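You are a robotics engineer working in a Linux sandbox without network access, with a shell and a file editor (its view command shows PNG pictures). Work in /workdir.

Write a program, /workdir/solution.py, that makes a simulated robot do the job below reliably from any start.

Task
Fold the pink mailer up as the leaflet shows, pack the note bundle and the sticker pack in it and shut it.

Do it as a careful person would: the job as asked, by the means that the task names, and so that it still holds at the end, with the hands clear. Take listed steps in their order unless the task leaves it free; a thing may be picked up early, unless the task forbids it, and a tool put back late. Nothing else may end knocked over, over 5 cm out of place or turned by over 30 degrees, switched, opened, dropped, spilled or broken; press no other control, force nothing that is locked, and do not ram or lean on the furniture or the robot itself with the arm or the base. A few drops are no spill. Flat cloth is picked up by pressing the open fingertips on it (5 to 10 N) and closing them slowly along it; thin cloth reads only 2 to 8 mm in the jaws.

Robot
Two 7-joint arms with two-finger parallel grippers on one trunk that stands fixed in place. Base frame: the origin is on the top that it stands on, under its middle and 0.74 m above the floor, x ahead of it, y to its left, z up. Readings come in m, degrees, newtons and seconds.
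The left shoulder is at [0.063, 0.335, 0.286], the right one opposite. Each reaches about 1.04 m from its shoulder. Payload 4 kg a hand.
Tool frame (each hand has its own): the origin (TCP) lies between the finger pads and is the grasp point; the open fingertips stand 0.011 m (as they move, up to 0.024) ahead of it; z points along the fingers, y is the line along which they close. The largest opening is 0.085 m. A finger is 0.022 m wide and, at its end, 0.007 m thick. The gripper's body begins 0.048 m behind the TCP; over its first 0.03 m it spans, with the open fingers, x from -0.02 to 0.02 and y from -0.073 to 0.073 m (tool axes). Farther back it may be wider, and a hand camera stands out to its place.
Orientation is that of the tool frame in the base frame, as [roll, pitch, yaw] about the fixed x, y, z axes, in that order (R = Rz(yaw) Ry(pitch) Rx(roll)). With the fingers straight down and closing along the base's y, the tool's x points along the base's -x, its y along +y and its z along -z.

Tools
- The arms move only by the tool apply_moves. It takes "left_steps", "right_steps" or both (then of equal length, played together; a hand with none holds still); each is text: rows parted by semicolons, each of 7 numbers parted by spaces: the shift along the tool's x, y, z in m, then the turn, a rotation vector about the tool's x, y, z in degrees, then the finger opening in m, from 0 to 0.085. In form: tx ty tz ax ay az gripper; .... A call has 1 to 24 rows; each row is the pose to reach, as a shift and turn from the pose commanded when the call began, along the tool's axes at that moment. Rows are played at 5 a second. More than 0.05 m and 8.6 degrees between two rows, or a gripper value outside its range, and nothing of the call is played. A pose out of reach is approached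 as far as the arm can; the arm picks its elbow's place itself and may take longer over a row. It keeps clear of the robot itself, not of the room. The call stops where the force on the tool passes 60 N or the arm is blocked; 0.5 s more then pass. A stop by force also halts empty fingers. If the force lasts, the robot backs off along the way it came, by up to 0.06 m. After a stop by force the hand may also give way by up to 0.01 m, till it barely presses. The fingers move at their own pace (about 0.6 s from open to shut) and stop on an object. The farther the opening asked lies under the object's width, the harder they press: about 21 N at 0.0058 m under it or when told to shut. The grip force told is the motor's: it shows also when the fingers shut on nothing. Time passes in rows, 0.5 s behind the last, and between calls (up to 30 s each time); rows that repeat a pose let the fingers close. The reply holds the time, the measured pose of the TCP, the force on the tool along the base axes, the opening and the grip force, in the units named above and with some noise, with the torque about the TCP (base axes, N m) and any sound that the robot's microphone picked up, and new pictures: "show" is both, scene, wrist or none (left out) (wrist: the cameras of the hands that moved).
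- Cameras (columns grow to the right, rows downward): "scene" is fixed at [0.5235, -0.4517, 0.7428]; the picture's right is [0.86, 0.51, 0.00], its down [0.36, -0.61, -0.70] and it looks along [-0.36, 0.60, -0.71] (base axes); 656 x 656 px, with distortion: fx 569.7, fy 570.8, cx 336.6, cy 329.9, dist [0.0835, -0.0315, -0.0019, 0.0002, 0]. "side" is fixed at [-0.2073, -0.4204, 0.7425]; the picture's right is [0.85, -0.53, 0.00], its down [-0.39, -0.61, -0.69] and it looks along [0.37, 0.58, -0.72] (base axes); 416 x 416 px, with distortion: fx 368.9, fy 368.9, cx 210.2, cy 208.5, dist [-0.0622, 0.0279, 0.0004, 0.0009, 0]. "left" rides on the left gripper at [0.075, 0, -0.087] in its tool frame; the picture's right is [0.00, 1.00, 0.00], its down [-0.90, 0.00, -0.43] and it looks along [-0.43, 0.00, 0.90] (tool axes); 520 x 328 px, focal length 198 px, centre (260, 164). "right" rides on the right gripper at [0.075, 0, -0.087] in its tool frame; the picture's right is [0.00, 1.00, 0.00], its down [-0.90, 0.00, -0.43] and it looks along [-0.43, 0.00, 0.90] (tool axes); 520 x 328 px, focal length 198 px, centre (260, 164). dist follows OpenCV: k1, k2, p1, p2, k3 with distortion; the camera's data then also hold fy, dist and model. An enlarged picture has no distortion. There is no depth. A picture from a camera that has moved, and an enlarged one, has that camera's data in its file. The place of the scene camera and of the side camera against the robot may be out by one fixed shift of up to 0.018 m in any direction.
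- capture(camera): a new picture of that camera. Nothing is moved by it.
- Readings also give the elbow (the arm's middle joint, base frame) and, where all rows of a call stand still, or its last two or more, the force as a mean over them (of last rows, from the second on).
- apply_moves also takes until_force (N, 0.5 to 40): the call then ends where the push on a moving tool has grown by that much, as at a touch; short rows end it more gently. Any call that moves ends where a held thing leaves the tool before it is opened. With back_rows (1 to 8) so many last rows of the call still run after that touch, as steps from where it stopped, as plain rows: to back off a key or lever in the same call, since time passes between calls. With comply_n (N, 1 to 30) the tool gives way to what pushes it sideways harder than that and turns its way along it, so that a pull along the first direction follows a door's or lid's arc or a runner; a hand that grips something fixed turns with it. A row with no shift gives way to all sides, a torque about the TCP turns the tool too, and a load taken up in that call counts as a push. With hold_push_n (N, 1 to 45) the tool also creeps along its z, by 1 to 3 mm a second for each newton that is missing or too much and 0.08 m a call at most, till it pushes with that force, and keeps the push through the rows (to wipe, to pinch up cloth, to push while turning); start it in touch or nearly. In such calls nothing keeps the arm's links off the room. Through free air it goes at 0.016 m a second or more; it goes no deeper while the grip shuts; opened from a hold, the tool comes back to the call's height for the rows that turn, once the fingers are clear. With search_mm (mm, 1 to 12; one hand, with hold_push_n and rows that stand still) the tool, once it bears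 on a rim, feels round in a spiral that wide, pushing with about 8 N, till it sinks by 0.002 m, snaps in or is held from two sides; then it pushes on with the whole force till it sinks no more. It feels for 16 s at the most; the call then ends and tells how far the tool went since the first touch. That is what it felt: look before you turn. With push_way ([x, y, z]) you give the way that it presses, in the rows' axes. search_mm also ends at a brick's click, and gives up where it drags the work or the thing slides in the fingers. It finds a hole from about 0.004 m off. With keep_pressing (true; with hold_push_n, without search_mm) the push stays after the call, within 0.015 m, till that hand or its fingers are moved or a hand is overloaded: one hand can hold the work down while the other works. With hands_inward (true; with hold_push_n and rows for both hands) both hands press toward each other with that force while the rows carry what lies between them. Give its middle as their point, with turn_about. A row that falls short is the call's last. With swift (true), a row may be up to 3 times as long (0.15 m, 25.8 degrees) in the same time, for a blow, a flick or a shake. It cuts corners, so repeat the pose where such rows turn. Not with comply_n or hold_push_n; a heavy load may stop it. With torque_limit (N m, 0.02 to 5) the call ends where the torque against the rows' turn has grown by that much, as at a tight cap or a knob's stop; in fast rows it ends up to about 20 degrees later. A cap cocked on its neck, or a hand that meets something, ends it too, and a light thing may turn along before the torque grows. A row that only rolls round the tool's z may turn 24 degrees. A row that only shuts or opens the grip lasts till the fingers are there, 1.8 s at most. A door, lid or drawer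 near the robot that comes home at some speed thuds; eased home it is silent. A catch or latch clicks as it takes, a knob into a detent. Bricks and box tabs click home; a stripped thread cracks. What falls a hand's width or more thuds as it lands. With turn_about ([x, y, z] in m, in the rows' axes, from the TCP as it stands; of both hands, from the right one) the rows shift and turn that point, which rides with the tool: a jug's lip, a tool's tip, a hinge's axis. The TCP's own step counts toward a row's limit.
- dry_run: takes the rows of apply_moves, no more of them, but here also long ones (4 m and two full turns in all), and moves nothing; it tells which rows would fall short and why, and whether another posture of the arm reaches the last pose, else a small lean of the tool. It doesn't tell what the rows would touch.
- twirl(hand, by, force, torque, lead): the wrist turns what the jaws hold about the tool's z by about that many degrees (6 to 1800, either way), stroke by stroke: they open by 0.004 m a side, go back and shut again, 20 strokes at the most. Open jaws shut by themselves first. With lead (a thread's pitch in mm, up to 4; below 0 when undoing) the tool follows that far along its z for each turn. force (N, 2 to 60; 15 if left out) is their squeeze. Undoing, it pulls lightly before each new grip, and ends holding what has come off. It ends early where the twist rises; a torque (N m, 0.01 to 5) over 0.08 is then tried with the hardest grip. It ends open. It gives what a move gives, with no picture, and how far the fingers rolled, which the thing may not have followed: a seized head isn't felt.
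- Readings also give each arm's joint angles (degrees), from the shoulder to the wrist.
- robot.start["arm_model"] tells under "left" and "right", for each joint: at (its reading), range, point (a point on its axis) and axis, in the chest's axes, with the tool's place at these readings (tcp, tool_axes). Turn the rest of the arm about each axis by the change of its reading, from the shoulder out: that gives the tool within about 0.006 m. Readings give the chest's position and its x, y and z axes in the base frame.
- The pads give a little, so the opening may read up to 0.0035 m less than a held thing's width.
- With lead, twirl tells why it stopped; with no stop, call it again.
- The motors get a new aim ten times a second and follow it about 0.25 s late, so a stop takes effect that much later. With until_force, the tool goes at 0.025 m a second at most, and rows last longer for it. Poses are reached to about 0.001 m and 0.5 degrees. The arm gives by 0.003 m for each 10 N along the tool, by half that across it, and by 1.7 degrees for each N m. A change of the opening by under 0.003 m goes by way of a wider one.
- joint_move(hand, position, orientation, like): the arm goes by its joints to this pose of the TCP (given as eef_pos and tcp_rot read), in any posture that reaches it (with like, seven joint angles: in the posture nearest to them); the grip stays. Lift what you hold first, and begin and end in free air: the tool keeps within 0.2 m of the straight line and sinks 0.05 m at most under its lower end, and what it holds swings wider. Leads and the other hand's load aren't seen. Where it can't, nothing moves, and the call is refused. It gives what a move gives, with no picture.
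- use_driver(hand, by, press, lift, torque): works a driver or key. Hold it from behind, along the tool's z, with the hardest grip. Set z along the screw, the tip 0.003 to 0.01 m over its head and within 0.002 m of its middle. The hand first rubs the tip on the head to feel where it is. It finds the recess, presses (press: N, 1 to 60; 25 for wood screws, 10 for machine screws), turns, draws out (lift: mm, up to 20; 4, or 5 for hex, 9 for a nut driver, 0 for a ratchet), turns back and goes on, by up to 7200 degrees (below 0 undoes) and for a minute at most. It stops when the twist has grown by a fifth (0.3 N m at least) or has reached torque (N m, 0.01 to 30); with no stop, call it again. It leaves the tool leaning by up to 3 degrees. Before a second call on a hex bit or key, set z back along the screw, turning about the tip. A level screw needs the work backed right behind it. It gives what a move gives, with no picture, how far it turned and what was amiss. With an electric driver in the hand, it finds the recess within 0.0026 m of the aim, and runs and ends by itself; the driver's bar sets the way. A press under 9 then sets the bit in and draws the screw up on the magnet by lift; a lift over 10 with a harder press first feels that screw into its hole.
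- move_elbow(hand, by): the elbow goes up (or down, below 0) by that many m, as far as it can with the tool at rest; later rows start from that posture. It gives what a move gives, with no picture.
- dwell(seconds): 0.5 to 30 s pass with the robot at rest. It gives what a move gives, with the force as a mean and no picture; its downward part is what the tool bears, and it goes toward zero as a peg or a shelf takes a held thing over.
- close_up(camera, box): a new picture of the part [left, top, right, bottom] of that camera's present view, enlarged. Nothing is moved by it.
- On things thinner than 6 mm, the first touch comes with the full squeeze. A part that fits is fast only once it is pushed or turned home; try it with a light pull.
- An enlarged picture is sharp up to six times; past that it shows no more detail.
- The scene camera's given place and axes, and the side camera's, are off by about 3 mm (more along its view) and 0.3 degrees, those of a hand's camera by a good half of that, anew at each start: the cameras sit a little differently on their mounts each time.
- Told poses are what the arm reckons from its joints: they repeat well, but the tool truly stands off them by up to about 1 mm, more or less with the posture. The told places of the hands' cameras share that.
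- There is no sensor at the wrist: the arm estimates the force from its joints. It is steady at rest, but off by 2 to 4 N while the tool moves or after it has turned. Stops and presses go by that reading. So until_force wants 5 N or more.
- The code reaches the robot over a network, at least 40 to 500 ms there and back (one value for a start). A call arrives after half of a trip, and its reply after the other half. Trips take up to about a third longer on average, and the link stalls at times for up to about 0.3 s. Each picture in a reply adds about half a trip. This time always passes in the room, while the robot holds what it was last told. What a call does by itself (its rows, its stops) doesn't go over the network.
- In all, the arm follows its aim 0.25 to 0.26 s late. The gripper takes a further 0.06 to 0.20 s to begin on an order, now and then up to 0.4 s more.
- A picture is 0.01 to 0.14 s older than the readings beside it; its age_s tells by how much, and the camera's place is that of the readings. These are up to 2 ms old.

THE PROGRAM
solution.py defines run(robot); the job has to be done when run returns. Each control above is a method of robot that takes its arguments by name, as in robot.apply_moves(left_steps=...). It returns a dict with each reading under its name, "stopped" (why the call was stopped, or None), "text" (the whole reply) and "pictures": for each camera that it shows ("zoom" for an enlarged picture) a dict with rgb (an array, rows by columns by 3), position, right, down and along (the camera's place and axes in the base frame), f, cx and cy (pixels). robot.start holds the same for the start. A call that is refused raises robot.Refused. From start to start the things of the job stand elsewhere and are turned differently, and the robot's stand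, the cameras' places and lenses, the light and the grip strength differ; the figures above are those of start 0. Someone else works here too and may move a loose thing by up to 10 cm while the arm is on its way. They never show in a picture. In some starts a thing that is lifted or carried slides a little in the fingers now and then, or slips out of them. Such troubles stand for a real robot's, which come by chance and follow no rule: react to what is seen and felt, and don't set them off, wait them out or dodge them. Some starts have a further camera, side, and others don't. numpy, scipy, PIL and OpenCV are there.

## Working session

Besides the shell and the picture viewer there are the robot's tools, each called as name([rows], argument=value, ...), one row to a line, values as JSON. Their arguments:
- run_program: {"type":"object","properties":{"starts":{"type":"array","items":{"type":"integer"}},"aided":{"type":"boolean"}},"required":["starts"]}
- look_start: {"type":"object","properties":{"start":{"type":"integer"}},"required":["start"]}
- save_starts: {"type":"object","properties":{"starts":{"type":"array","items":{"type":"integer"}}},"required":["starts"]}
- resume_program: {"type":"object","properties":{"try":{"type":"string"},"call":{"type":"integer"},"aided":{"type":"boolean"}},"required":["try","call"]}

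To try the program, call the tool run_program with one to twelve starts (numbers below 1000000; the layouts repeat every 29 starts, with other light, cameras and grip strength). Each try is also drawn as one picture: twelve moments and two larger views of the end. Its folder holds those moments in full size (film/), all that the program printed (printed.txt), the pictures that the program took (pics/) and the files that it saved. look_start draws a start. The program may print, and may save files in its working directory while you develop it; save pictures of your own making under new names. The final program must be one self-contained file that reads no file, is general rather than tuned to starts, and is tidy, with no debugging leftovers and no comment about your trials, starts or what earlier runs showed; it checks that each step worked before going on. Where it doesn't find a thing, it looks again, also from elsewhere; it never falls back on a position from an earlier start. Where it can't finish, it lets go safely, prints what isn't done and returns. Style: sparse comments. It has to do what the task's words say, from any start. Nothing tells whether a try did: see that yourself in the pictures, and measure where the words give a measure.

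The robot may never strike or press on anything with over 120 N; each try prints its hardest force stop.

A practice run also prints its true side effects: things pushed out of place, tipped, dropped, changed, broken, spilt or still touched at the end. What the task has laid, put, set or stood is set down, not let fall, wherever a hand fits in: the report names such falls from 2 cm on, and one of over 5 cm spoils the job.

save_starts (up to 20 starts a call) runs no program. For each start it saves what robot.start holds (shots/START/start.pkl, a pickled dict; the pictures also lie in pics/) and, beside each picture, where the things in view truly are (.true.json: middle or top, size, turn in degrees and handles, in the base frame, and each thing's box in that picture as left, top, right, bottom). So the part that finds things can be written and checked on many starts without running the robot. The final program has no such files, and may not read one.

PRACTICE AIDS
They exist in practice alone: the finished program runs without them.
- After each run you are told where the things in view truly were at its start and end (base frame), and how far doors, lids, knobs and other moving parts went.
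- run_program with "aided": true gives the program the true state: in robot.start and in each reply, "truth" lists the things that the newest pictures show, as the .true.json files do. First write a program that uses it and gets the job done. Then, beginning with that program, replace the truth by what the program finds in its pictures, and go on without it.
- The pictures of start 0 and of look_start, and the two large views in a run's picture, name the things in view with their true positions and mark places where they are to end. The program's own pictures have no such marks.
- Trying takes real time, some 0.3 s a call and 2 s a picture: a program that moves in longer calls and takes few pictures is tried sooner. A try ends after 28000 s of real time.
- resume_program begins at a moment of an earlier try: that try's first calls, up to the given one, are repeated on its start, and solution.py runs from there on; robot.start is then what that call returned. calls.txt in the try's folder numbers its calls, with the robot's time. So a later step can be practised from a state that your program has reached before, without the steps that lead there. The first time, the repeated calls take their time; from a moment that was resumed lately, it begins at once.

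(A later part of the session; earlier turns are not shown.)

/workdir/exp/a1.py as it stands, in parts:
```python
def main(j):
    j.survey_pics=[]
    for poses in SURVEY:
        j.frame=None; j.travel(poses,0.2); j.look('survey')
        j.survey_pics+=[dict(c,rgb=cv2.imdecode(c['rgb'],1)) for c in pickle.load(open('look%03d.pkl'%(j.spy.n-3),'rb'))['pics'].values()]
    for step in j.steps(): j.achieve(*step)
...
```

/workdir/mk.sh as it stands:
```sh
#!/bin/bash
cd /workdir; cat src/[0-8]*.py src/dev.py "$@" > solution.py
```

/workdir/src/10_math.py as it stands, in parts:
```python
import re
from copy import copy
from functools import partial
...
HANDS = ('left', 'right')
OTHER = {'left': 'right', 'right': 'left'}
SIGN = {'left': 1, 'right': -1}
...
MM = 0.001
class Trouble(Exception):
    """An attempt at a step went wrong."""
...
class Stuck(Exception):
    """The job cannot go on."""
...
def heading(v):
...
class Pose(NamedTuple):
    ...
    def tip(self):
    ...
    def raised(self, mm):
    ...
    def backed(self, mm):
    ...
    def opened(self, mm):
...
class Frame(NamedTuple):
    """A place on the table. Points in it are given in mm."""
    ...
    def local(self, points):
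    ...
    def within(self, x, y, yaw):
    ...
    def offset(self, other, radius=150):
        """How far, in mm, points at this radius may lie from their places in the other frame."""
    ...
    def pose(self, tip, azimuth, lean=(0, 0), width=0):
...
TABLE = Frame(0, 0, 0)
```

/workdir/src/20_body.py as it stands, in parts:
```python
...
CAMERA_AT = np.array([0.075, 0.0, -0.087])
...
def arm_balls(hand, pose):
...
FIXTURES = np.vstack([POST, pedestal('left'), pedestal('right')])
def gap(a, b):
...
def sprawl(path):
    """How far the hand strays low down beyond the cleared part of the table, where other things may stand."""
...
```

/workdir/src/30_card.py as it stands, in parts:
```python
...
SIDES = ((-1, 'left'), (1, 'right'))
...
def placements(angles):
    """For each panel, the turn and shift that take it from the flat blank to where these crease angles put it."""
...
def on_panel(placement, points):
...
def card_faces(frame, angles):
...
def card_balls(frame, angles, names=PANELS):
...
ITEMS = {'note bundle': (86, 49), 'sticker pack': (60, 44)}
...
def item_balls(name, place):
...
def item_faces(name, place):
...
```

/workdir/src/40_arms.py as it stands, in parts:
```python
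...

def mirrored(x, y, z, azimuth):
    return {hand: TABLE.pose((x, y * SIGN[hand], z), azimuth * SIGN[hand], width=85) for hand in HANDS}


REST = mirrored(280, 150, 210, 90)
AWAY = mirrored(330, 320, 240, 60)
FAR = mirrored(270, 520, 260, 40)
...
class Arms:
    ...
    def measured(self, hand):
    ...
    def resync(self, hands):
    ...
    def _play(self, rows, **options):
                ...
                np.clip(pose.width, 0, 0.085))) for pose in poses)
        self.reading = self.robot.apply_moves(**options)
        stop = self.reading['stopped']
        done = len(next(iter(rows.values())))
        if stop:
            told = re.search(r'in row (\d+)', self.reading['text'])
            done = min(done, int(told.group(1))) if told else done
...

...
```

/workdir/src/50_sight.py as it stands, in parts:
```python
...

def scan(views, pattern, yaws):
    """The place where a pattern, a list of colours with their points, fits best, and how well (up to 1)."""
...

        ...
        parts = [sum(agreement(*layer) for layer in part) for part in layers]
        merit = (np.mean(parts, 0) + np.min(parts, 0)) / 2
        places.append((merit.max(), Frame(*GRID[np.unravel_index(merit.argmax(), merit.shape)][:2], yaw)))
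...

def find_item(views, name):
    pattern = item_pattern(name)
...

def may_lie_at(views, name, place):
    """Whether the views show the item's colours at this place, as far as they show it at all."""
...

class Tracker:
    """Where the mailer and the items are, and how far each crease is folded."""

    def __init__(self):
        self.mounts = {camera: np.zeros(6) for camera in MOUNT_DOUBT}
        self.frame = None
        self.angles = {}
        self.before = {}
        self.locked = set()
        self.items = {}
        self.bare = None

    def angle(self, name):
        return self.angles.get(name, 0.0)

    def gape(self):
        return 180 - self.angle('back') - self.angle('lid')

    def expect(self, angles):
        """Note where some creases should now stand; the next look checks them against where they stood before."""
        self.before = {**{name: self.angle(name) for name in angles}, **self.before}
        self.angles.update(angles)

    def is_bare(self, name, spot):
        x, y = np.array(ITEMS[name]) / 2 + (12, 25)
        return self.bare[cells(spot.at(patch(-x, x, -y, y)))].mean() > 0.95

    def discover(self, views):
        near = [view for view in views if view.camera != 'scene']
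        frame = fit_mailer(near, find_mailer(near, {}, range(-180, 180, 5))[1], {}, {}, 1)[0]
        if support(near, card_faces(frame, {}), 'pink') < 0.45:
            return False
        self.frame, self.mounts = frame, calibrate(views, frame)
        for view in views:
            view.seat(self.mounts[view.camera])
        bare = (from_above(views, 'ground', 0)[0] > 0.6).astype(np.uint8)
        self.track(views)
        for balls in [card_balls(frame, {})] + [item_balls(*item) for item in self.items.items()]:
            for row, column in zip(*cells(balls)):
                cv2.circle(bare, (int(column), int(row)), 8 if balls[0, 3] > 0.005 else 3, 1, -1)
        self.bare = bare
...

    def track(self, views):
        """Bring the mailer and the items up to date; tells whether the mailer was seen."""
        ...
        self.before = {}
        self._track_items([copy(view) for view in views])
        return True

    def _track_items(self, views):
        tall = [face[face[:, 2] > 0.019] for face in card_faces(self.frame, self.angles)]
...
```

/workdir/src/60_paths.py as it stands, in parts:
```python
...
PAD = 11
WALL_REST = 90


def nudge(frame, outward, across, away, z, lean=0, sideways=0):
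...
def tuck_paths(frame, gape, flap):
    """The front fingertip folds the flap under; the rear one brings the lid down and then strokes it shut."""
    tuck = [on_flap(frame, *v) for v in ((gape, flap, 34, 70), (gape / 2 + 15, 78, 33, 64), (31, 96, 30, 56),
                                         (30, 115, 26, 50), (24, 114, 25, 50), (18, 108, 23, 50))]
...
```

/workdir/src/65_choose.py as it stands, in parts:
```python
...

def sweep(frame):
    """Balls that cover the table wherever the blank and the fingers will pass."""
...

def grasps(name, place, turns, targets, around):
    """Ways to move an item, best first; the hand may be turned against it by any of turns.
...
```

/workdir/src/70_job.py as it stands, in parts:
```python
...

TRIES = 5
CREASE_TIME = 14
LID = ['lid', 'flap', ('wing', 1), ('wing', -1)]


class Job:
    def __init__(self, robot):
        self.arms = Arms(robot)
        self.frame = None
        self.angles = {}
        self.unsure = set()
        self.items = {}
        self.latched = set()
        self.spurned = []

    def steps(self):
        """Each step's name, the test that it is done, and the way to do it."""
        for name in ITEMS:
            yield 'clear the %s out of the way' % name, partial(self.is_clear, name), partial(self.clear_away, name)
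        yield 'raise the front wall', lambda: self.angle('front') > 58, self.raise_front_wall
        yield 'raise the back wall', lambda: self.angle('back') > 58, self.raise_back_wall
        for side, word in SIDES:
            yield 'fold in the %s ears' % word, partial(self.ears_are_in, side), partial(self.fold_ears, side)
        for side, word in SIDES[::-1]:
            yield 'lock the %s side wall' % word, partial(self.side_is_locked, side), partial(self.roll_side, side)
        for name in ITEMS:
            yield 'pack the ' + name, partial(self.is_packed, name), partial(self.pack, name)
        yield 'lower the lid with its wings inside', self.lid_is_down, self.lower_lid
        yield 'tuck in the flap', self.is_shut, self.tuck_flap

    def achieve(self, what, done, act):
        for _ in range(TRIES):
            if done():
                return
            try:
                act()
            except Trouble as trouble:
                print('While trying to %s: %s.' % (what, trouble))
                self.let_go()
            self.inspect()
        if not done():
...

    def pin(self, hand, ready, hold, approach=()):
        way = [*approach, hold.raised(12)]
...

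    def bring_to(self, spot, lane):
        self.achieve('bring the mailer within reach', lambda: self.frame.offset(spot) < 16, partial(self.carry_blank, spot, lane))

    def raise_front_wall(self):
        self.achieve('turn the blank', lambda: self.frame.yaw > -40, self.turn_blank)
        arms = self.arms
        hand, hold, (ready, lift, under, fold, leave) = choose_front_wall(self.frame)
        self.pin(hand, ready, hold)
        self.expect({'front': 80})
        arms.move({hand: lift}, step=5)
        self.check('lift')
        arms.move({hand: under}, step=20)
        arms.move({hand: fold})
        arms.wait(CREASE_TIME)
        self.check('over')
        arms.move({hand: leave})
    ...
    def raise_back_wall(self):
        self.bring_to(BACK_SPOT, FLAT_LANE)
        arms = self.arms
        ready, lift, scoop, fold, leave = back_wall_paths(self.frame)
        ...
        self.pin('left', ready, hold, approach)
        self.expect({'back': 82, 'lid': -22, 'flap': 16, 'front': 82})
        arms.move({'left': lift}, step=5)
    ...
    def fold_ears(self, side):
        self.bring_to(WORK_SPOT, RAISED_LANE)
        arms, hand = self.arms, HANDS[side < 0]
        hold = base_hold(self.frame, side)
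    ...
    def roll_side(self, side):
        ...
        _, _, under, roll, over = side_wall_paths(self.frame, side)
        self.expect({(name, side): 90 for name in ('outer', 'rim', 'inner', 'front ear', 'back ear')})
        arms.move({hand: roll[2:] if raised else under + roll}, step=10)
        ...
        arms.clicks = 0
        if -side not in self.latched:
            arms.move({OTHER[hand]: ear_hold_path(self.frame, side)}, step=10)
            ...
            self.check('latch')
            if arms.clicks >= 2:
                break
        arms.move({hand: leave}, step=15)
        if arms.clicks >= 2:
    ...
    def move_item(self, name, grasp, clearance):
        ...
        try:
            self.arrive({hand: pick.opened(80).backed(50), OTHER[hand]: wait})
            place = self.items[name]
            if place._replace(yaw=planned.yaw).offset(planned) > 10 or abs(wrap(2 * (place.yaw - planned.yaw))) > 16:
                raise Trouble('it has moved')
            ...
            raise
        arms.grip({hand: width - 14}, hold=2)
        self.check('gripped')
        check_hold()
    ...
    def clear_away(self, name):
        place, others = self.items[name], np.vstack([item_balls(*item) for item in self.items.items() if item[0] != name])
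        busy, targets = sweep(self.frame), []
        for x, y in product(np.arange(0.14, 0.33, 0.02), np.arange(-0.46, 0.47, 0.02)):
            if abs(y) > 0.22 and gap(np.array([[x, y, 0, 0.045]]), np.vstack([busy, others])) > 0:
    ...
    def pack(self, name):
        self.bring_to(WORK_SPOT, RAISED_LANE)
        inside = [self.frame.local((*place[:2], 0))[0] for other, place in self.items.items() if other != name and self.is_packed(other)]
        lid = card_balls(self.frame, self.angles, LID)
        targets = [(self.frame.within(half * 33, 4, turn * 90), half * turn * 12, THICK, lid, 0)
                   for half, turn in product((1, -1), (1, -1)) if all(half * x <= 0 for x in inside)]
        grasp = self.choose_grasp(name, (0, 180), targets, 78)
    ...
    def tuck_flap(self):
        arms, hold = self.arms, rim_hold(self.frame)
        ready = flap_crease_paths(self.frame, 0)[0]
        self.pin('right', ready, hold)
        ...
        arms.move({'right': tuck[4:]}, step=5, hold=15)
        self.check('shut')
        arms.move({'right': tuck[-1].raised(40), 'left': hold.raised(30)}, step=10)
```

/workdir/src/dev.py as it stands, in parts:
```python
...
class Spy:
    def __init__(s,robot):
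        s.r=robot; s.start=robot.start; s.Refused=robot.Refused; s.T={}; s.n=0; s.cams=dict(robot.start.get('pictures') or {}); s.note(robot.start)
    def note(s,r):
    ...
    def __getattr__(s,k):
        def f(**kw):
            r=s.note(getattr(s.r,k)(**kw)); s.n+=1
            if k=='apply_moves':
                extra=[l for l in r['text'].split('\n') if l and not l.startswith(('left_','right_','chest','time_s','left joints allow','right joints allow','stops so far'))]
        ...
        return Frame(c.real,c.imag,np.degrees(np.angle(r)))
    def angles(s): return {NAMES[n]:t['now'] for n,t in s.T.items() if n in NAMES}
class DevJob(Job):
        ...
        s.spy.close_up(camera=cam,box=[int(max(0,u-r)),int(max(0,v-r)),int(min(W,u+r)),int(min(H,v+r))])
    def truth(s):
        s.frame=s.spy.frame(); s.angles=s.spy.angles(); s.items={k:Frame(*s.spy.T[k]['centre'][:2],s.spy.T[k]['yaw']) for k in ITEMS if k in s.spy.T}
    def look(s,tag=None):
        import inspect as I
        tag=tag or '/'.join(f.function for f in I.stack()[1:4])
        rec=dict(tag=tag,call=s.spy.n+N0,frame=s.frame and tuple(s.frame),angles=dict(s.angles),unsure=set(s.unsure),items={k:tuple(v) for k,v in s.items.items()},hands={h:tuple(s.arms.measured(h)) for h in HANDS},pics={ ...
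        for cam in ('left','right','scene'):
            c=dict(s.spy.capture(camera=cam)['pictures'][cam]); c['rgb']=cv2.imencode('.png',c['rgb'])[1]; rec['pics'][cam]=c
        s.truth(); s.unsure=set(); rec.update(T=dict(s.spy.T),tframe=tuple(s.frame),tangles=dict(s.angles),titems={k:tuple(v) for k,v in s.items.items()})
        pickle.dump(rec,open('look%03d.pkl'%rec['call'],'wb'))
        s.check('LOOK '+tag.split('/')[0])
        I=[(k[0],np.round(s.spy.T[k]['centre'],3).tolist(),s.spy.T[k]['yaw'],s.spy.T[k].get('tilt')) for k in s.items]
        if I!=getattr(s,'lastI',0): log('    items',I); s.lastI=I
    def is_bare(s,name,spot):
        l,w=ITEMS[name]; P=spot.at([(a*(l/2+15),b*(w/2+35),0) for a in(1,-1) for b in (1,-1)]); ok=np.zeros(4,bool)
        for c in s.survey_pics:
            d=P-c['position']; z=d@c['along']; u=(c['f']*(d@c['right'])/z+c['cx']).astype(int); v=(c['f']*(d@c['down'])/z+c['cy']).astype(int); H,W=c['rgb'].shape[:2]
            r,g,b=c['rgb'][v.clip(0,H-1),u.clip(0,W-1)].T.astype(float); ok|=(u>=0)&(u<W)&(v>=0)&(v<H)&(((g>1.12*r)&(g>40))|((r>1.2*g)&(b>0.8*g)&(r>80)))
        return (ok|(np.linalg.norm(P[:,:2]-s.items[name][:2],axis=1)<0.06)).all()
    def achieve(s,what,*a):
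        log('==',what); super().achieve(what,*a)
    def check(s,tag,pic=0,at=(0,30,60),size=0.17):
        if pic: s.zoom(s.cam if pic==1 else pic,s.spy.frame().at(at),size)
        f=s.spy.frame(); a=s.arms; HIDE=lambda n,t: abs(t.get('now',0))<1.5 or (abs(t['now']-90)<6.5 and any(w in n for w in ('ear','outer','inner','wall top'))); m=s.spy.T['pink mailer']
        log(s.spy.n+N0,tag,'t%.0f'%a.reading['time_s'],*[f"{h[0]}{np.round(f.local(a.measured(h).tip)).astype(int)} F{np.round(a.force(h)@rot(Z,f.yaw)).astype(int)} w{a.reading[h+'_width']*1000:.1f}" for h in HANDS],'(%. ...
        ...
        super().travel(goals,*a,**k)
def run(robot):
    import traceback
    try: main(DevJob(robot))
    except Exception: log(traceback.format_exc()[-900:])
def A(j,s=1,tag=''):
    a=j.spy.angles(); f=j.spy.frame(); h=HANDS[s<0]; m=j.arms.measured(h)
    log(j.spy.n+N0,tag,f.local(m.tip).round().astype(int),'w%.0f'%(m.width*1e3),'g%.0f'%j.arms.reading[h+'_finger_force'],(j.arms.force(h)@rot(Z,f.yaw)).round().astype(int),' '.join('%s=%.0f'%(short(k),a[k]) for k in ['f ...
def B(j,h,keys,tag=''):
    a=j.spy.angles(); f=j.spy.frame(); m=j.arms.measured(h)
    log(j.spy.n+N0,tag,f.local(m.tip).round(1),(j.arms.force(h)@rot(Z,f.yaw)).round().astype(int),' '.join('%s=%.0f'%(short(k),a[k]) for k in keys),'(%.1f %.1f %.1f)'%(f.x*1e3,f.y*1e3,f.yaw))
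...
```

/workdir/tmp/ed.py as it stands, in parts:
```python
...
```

```bash
cd /workdir && python - <<'E'
import sys; sys.path.insert(0,'tmp')
from ed import *
sub('src/50_sight.py',
"def scan(views, pattern, yaws):","def scan(views, pattern, yaws, bonus=0):",
"merit = (np.mean(parts, 0) + np.min(parts, 0)) / 2","merit = (np.mean(parts, 0) + np.min(parts, 0)) / 2 + bonus")
cut('src/50_sight.py','def find_item(','def may_lie_at','''def find_item(views, name, likely=None):
    """The item's place, or None; less evidence will do near its likely place."""
    pattern = item_pattern(name)
    colour = pattern[0][0]
    bonus = 0.15 * (np.linalg.norm(GRID[..., :2] - likely[:2], axis=2) < 0.04) if likely else 0
    merit, place = scan(views, pattern, range(0, 180, 10), bonus)
    place = Frame(*fit(views, lambda values: item_faces(name, Frame(*values)), place, (0.005, 0.005, 8), colour)[0])
    return place if merit + 0.4 * support(views, item_faces(name, place), colour) > 0.84 else None


''')
cut('src/50_sight.py','class Tracker',None,'''class Tracker:
    """Where the mailer and the items are, and how far each crease is folded."""

    def __init__(self):
        self.mounts = {camera: np.zeros(6) for camera in MOUNT_DOUBT}
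        self.frame = None
        self.angles = {}
        self.before = {}
        self.locked = set()
        self.items = {}
        self.packed = {}
        self.bare = None

    def angle(self, name):
        return self.angles.get(name, 0.0)

    def gape(self):
        return 180 - self.angle('back') - self.angle('lid')

    def flap_edge(self):
        return on_panel(placements(self.angles)['flap'], (0, 272.5))

    def missing(self):
        return [name for name in ITEMS if name not in self.items and name not in self.packed]

    def expect(self, angles):
        """Note where some creases should now stand; the next look weighs that against where they stood before."""
        self.before = {**{name: self.angle(name) for name in angles}, **self.before}
        self.angles.update(angles)

    def is_bare(self, name, spot):
        x, y = np.array(ITEMS[name]) / 2 + (12, 25)
        return self.bare[cells(spot.at(patch(-x, x, -y, y)))].mean() > 0.95

    def discover(self, views):
        """Find the flat blank, set the cameras by it and map the bare table."""
        near = [view for view in views if view.camera != 'scene']
        frame = fit_mailer(near, find_mailer(near, {}, range(-180, 180, 5))[1], {}, {}, 1)[0]
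        if support(near, card_faces(frame, {}), 'pink') < 0.45:
            return False
        self.frame, self.mounts = frame, calibrate(views, frame)
        for view in views:
            view.seat(self.mounts[view.camera])
        self.track(views)
        self.bare = (from_above(views, 'ground', 0)[0] > 0.6).astype(np.uint8)
        for balls, radius in [(card_balls(frame, {}), 3)] + [(item_balls(*item), 8) for item in self.items.items()]:
            for row, column in zip(*cells(balls)):
                cv2.circle(self.bare, (int(column), int(row)), radius, 1, -1)
        return True

    def track(self, views, handled=None):
        """Bring the mailer and the items up to date; tells whether the mailer was seen."""
        def fits_well(share):
            return support(views, card_faces(*best_of(fits)[1:]), 'pink') > share

        doubts = {name: 20 if name in self.before else 3 for name in self.angles if name not in self.locked}
        states = [self.angles] + [{**self.angles, **self.before}] * bool(self.before)
        fits = [settle(views, self.frame, angles, doubts) for angles in states]
        if not fits_well(0.72):
            yaws = self.frame.yaw + np.linspace(-1, 1, 45) * (70 if self.locked else 130)
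            fits += [settle(views, find_mailer(views, angles, yaws)[1], angles, doubts) for angles in states]
            if not fits_well(0.4):
                return False
        _, self.frame, self.angles = best_of(fits)
        self.before = {}
        self._track_items([copy(view) for view in views], handled)
        return True

    def _track_items(self, views, handled):
        tall = [face[face[:, 2] > 0.019] for face in card_faces(self.frame, self.angles)]
        for view in views:
            view.hide([face for face in tall if len(face) > 2])
        for name in ITEMS.keys() - self.packed:
            place = self.items.pop(name, None)
            if not place or name == handled or not may_lie_at(views, name, place):
                place = find_item(views, name, place)
            if place and self.locked and (np.abs(self.frame.local(item_balls(name, place)[:, :3])) < (78, 52, 20)).all():
                self.packed[name] = Frame(*self.frame.local((*place[:2], 0))[:2], place.yaw - self.frame.yaw)
            elif place:
                self.items[name] = place


''')
sub('src/40_arms.py',
"""def mirrored(x, y, z, azimuth):
    return {hand: TABLE.pose((x, y * SIGN[hand], z), azimuth * SIGN[hand], width=85) for hand in HANDS}""",
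"""def mirrored(x, y, z, azimuth, lean=0):
    return {hand: TABLE.pose((x, y * s, z), azimuth * s, (0, lean * s), 85) for hand, s in SIGN.items()}""",
"AWAY = ","LOW = mirrored(340, 180, 75, 80, 18)\nAWAY = ")
E
cat > tmp/t9.py <<'E'
exec(open('/workdir/tmp/fake.py').read())
for n,P in (('REST',REST),('LOW',LOW),('AWAY',AWAY),('FAR',FAR)):
    p=P['left']; print(n,det('left',[p]),sprawl([p]),p.p+p.R@CAMERA_AT)
E
python tmp/t9.py
```

```text
REST bend<121 flex 56..56 roll<129 room 158 0.0 [0.28      0.225     0.3077194]
LOW bend<135 flex 25..25 roll<48 room 173 0.0 [0.35302361 0.28044254 0.14511249]
AWAY bend<119 flex 62..62 roll<62 room 142 0.0 [0.3675     0.38495191 0.3377194 ]
FAR bend<114 flex 66..66 roll<2 room 174 0.0 [0.32745333 0.56820907 0.3577194 ]
```

```bash
cd /workdir && python - <<'E'
import sys; sys.path.insert(0,'tmp')
from ed import *
J='src/70_job.py'
cut(J,'TRIES = 5','    def pin(self','''TRIES = 5
ALL_TRIES = 45
CREASE_TIME = 14
LID = ['lid', 'flap', ('wing', 1), ('wing', -1)]


def side_wall(side):
    return {(name, side): 90 for name in ('outer', 'rim', 'inner', 'front ear', 'back ear')}


class Job(Tracker):
    def __init__(self, robot):
        super().__init__()
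        self.robot = robot
        self.arms = Arms(robot)
        self.clicks = {1: [], -1: []}
        self.spurned = []

    def steps(self):
        """Each step's name, whether it is done, and the way to do it."""
        for name in ITEMS:
            yield 'find the ' + name, name not in self.missing(), partial(self.inspect, name)
            yield 'move the %s out of the way' % name, self.is_clear(name), partial(self.clear_away, name)
        yield 'turn the blank', self.frame.yaw > -40 or self.angle('front') > 58, self.turn_blank
        yield 'raise the front wall', self.angle('front') > 58, self.raise_front_wall
        yield ('bring the back wall within reach', self.angle('back') > 58 or self.frame.offset(BACK_SPOT) < 16,
               partial(self.carry_blank, BACK_SPOT, FLAT_LANE))
        yield 'raise the back wall', self.angle('back') > 58, self.raise_back_wall
        yield ('bring the mailer between the hands', self.lid_is_down() or self.frame.offset(WORK_SPOT) < 16,
               partial(self.carry_blank, WORK_SPOT, RAISED_LANE))
        for side, word in SIDES:
            yield 'fold in the %s ears' % word, self.ears_are_in(side), partial(self.fold_ears, side)
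        for side, word in SIDES[::-1]:
            yield 'lock the %s side wall' % word, ('outer', side) in self.locked, partial(self.roll_side, side)
        for name in ITEMS:
            yield 'pack the ' + name, name in self.packed, partial(self.pack, name)
        yield 'lower the lid with its wings inside', self.lid_is_down(), self.lower_lid
        yield 'tuck in the flap', self.flap_is_in() and self.gape() < 4, self.tuck_flap

    def undone(self):
        if not self.frame:
            return [('find the flat mailer', self.survey)]
        return [(what, act) for what, done, act in self.steps() if not done]

    def work(self):
        """Do the first step that is not seen to be done, till there is none."""
        tried = []
        while undone := self.undone():
            what, act = undone[0]
            if tried[-TRIES:] == [what] * TRIES or len(tried) == ALL_TRIES:
                raise Stuck('could not ' + what)
            tried.append(what)
            self.attempt(what, act)

    def attempt(self, what, act):
        try:
            if act():
                return
        except Trouble as trouble:
            print('While trying to %s: %s.' % (what, trouble))
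            self.let_go()
        if self.frame:
            self.inspect()
            self.note_locks()

    def is_clear(self, name):
        if name not in self.items or all(('outer', side) in self.locked for side in (1, -1)):
            return True
        return gap(item_balls(name, self.items[name]), sweep(self.frame, self.angles)) > (0 if self.angles else 0.004)

    def ears_are_in(self, side):
        return min(self.angle(('front ear', side)), self.angle(('back ear', side))) > 50 or self.angle(('outer', side)) > 30

    def lid_is_down(self):
        return self.gape() < 48 and min(self.angle(('wing', side)) for side in (1, -1)) > 70

    def flap_is_in(self):
        _, y, z = self.flap_edge()
        return y > -64 and z < 50 and self.lid_is_down()

    def note_locks(self):
        """A side wall is locked once it stays upright after both tabs clicked, or after being pressed home again."""
        for side, clicks in self.clicks.items():
            if self.angle(('outer', side)) < 78:
                clicks.clear()
            elif sum(clicks) >= 2 or len(clicks) >= 2:
                self.angles.update(side_wall(side))
                self.locked.update(side_wall(side))

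    def obstacles(self, but=None):
        return [card_balls(self.frame, self.angles)] + [item_balls(*item) for item in self.items.items() if item[0] != but]

    def travel(self, goals, floor=0.035, but=None):
        self.arms.travel(goals, self.obstacles(but) if self.frame else [], floor)

    def views(self):
        body = np.vstack([FIXTURES] + [arm_balls(hand, self.arms.measured(hand)) for hand in HANDS])
        return [View(camera, self.robot.capture(camera=camera)['pictures'][camera], body, mount)
                for camera, mount in self.mounts.items()]

    def survey(self):
        views = []
        for poses in (*SURVEY, REST, AWAY):
            self.travel(poses, 0.2)
            views = views[-3:] + self.views()
            if len(views) > 3 and self.discover(views):
                return True
        raise Stuck('the flat mailer is nowhere to be seen')

    def inspect(self, wanted=None):
        """Look at the work, and from further places till the mailer and the wanted item are in sight."""
        views = []
        for poses in (LOW if self.lid_is_down() else REST, *SURVEY, AWAY, FAR):
            try:
                self.travel(poses, 0.08)
            except Trouble:
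                self.let_go()
            views += self.views()
            if self.track(views) and wanted not in self.missing():
                return True
        raise Stuck('the %s is nowhere to be seen' % (wanted or 'mailer'))

    def confirm(self):
        """See that the mailer still lies where the step was planned."""
        planned = self.frame
        self.track(self.views())
        if self.frame.offset(planned) > 8:
            raise Trouble('the mailer has moved')
        self.frame = planned

    def arrive(self, goals):
        self.travel(goals)
        self.confirm()

    def let_go(self):
        """Set down what is held and draw both hands back."""
        arms = self.arms
        arms.resync(HANDS)
        if arms.laden and arms.measured(arms.laden).width > 0.038:
            pose = arms.aim[arms.laden]
            with suppress(Trouble):
                arms.move({arms.laden: pose.raised(8 - pose.tip[2] / MM)}, step=8, until_force=10)
        arms.laden = None
        for hand in HANDS:
            pose = arms.measured(hand)
            if pose.tip[2] < 0.16:
                pose = pose.opened(min(85, pose.width / MM + 12))
                with suppress(Trouble):
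                    arms.move({hand: [pose, pose, pose.backed(70)]}, step=15)

''')
cut(J,'    def bring_to(','    def raise_front_wall','')
s=open(J).read()
s=s.replace("        self.bring_to(WORK_SPOT, RAISED_LANE)\n","").replace("        self.bring_to(BACK_SPOT, FLAT_LANE)\n","").replace("        self.achieve('turn the blank', lambda: self.frame.yaw > -40, self.turn_blank)\n","")
open(J,'w').write(s)
sub(J,"self.expect({'front': 80})","self.expect({'front': 80, ('front ear', 1): -5, ('front ear', -1): -5})",
"'flap': 16, 'front': 82})","'flap': 16, 'front': 82, ('back ear', 1): -5, ('back ear', -1): -5})",
"""                self.check('lift')
            arms.move({hand: under[0].raised(30)}, step=20)
            self.look()
""","""                self.check('lift')
                self.frame = self.frame.within(-side * LIFT_SLIP, 0, 0)
            arms.move({hand: under[0].raised(30)}, step=20)
            self.confirm()
""",
"CREASE_TIME = 14\n","CREASE_TIME = 14\nLIFT_SLIP = 1.2\n",
"self.expect({(name, side): 90 for name in ('outer', 'rim', 'inner', 'front ear', 'back ear')})","self.expect(side_wall(side))",
"""        if -side not in self.latched:""","""        if not self.locked:""",
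"""        if arms.clicks >= 2:
            self.latched.add(side)
        arms.move({OTHER""","""        self.clicks[side].append(arms.clicks)
        arms.move({OTHER""",
"""        try:
            self.arrive({hand: pick""","""        self.handled = name
        try:
            self.arrive({hand: pick""",
"""            place = self.items[name]
            if place._replace(yaw=planned.yaw).offset(planned) > 10 or""","""            place = self.items.get(name)
            if not place or place.offset(planned, 0) > 10 or""",
"""        arms.grip({hand: width - 14}, hold=2)
""","""        self.handled = name
        arms.grip({hand: width - 14}, hold=2)
""",
"""        place, others = self.items[name], np.vstack([item_balls(*item) for item in self.items.items() if item[0] != name])
        busy, targets = sweep(self.frame), []
""","""        place, others = self.items[name], np.vstack(self.obstacles(name))
        others = others[others[:, 2] > 0.004]
        busy, targets = sweep(self.frame, self.angles), []
""",
"""        inside = [self.frame.local((*place[:2], 0))[0] for other, place in self.items.items() if other != name and self.is_packed(other)]
""","",
"if all(half * x <= 0 for x in inside)]","if all(half * place.x <= 0 for place in self.packed.values())]")
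cut(J,"        ready = flap_crease_paths(self.frame, 0)[0]","        self.check('shut')","""        self.pin('right', flap_crease_paths(self.frame, 0)[0], hold)
        if self.angle('flap') < 42:
            _, push, leave = flap_crease_paths(self.frame, self.flap_edge()[2])
            self.expect({'lid': 53, 'flap': 60})
            arms.move({'right': push}, step=5, hold=12)
            self.check('creased')
            arms.move({'right': leave}, step=6)
            self.arrive({'right': tuck_paths(self.frame, 42, 60)[0][0].raised(30)})
            if self.angle('flap') < 42:
                raise Trouble('the flap did not take a crease')
        fold, shut = tuck_paths(self.frame, self.gape(), self.angle('flap'))
        tuck = shut if self.flap_is_in() else fold + shut
        self.travel({'right': tuck[0].raised(30)})
        self.expect({'lid': 91, 'flap': 88})
        arms.move({'right': tuck}, step=5, hold=15)
""")
open(J,'a').write('''def run(robot):
    job = Job(robot)
    try:
        job.work()
        print('The mailer is folded, packed and shut.')
    except Stuck as reason:
        job.let_go()
        print('Stopped: %s. Not done: %s.' % (reason, '; '.join(what for what, _ in job.undone())))
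''')
cut('src/60_paths.py',"    tuck = [on_flap(frame, *v)",None,"""    fold = [on_flap(frame, *v) for v in ((gape, flap, 34, 70), (gape / 2 + 15, 78, 33, 64), (31, 96, 30, 56),
                                         (30, 115, 26, 50), (24, 114, 25, 50), (18, 108, 23, 50))]
    return fold, [lid_fingers(frame, tip, 56) for tip in ((-72, 59), (-88, 50), (-90, 47))]


""")
cut('src/65_choose.py','def sweep(','def grasps','''def sweep(frame, angles):
    """Balls that cover the table wherever the blank and the fingers have yet to pass."""
    balls = []
    fingers = [WORK_SPOT.at([(side * x, y, 10) for side in (1, -1) for x, y in ((215, 0), (160, 100), (125, -90))])]
    if angles.get('front', 0) < RAISED:
        fingers.append((frame if frame.yaw > -40 else FRONT_SPOT).at([(x, -130, 10) for x in (-55, 0, 55)]))
    if angles.get('back', 0) < RAISED:
        fingers.append(BACK_SPOT.at([(0, 285, 10)]))
        balls, frame = [card_balls(at, {})[::2] for at in glide(frame, BACK_SPOT, FLAT_LANE)], BACK_SPOT
    balls += [card_balls(at, {'back': 90, 'front': 90})[::2] for at in glide(frame, WORK_SPOT, RAISED_LANE)]
    return np.vstack(balls + [np.c_[points, np.full(len(points), 0.018)] for points in fingers])


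''')
sub('src/60_paths.py',"WALL_REST = 90\n","WALL_REST = 90\nRAISED = 58\n")
s=open(J).read().replace("> 58","> RAISED"); open(J,'w').write(s)
sub('src/50_sight.py',"def track(self, views, handled=None)","def track(self, views)","for view in views], handled)","for view in views])\n        self.handled = None","def _track_items(self, views, handled)","def _track_items(self, views)","name == handled","name == self.handled","        self.packed = {}\n","        self.handled = None\n        self.packed = {}\n","'pink') < 0.45:","'pink') < 0.58:")
sub('src/10_math.py','from copy','from contextlib import suppress\nfrom copy')
sub('src/40_arms.py',"        self.reading = self.robot.apply_moves(**options)\n","""        try:
            self.reading = self.robot.apply_moves(**options)
        except self.robot.Refused as refusal:
            raise Trouble('a move was refused: %s' % refusal)
""")
D='src/dev.py'
cut(D,"    def truth(s):","    def check(s,",'''    def truth(s):
        s.frame=s.spy.frame(); s.angles={k:v for k,v in s.spy.angles().items() if abs(v)>3}; s.items=s.spy.items()
        for side in (1,-1):
            if s.angle(('outer',side))>80: s.locked.update(side_wall(side))
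        for k,p in list(s.items.items()):
            q=s.frame.local((p.x,p.y,0))
            if abs(q[0])<80 and abs(q[1])<50: s.packed[k]=Frame(*q[:2],p.yaw-s.frame.yaw); del s.items[k]
    def views(s):
        s.spy.pics={}; V=super().views(); s.call=s.spy.n+N0-3
        rec=dict(tag='/'.join(f.function for f in __import__('inspect').stack(0)[1:5]),call=s.call,frame=s.frame and tuple(s.frame),angles=dict(s.angles),unsure=dict(s.before),locked=set(s.locked),handled=s.handled,packed=list(s.packed),mounts=s.mounts,items={k:tuple(v) for k,v in s.items.items()},hands={h:tuple(s.arms.measured(h)) for h in HANDS},pics={k:dict(c,rgb=cv2.imencode('.png',c['rgb'])[1]) for k,c in s.spy.pics.items()})
        if s.spy.T: rec.update(T=dict(s.spy.T),tframe=tuple(s.spy.frame()),tangles=s.spy.angles(),titems={k:tuple(v) for k,v in s.spy.items().items()})
        pickle.dump(rec,open('look%03d.pkl'%s.call,'wb')); return V
    def track(s,V):
        b=dict(s.before); ok=super().track(V); sp=support(V,card_faces(s.frame,s.angles),'pink')
        if not s.spy.T:
            log(s.call,'SEE',ok,np.round(s.frame,3),'%.2f'%sp,*['%s=%.0f'%(short(n),s.angle(n)) for n in b],s.missing()); return ok
        T=s.spy.angles(); t=s.spy.frame(); TI=s.spy.items()
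        E=lambda f,t,m=360: np.r_[t.local((f.x,f.y,0))[:2],(f.yaw-t.yaw+m/2)%m-m/2]
        I=' '.join(k[0]+('in' if k in s.packed else str(E(s.items[k],TI[k],180).round().astype(int)) if k in s.items else 'LOST')+('(tilt%s)'%s.spy.T[k]['tilt'] if s.spy.T.get(k,{}).get('tilt',0)>3 else '') for k in ITEMS)
        log(s.call,'SEE' if ok else 'UNSEEN','(%.0f %.0f %.0f)'%(t.x*1e3,t.y*1e3,t.yaw),E(s.frame,t).round(1),'%.2f'%sp,*['%s%s=%.0f(%.0f)'%('*'*(n in b),short(n),s.angle(n),T[n]) for n in T if abs(s.angle(n)-T[n])>(20 if 'ear' in n[0] else 7) or n in b and n in('lid','flap')],I if I!=getattr(s,'lastI',0) else ''); s.lastI=I
        return ok
    def attempt(s,what,*a):
        log('==',what,'t%.0f'%s.arms.reading['time_s']); super().attempt(what,*a)
''')
sub(D,"        if pic: s.zoom","        if not s.spy.T: return\n        if pic: s.zoom",
"            if k=='apply_moves':","            if k=='capture': s.pics.update(r['pictures'])\n            if k=='apply_moves':",
"s.T={}; s.n=0;","s.T={}; s.pics={}; s.n=0;",
"    def angles(s): return","    def items(s): return {k:Frame(*s.T[k]['centre'][:2],s.T[k]['yaw']) for k in ITEMS if k in s.T}\n    def angles(s): return")
open('exp/a1.py','w').write('''def main(j):
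    try: j.work(); log('DONE')
    except Stuck as e: j.let_go(); log('Stuck',e)
    j.check('end')
''')
E
./mk.sh exp/a1.py && python -c "import solution" && python --version
```

```text
Python 3.13.15
```

```bash
cd /workdir && cat > exp/s1.py <<'E'
def main(j):
    j.survey()
    for n in j.missing(): j.inspect(n)
    pickle.dump(j.bare,open('bare.pkl','wb'))
    j.move_item=lambda name,grasp,c: (log('  clear',name[0],grasp.hand,grasp.width,grasp.put.tip[:2].round(2)),j.items.update({name:Frame(*grasp.put.tip[:2], heading(grasp.put.R[:, 0]) + 90 * (grasp.width != ITEMS[name][1]))}))
    for n in ITEMS:
        if not j.is_clear(n):
            try: j.clear_away(n)
            except Stuck as e: log('Stuck',e)
E
./mk.sh exp/s1.py
```

```text
(no output)
```

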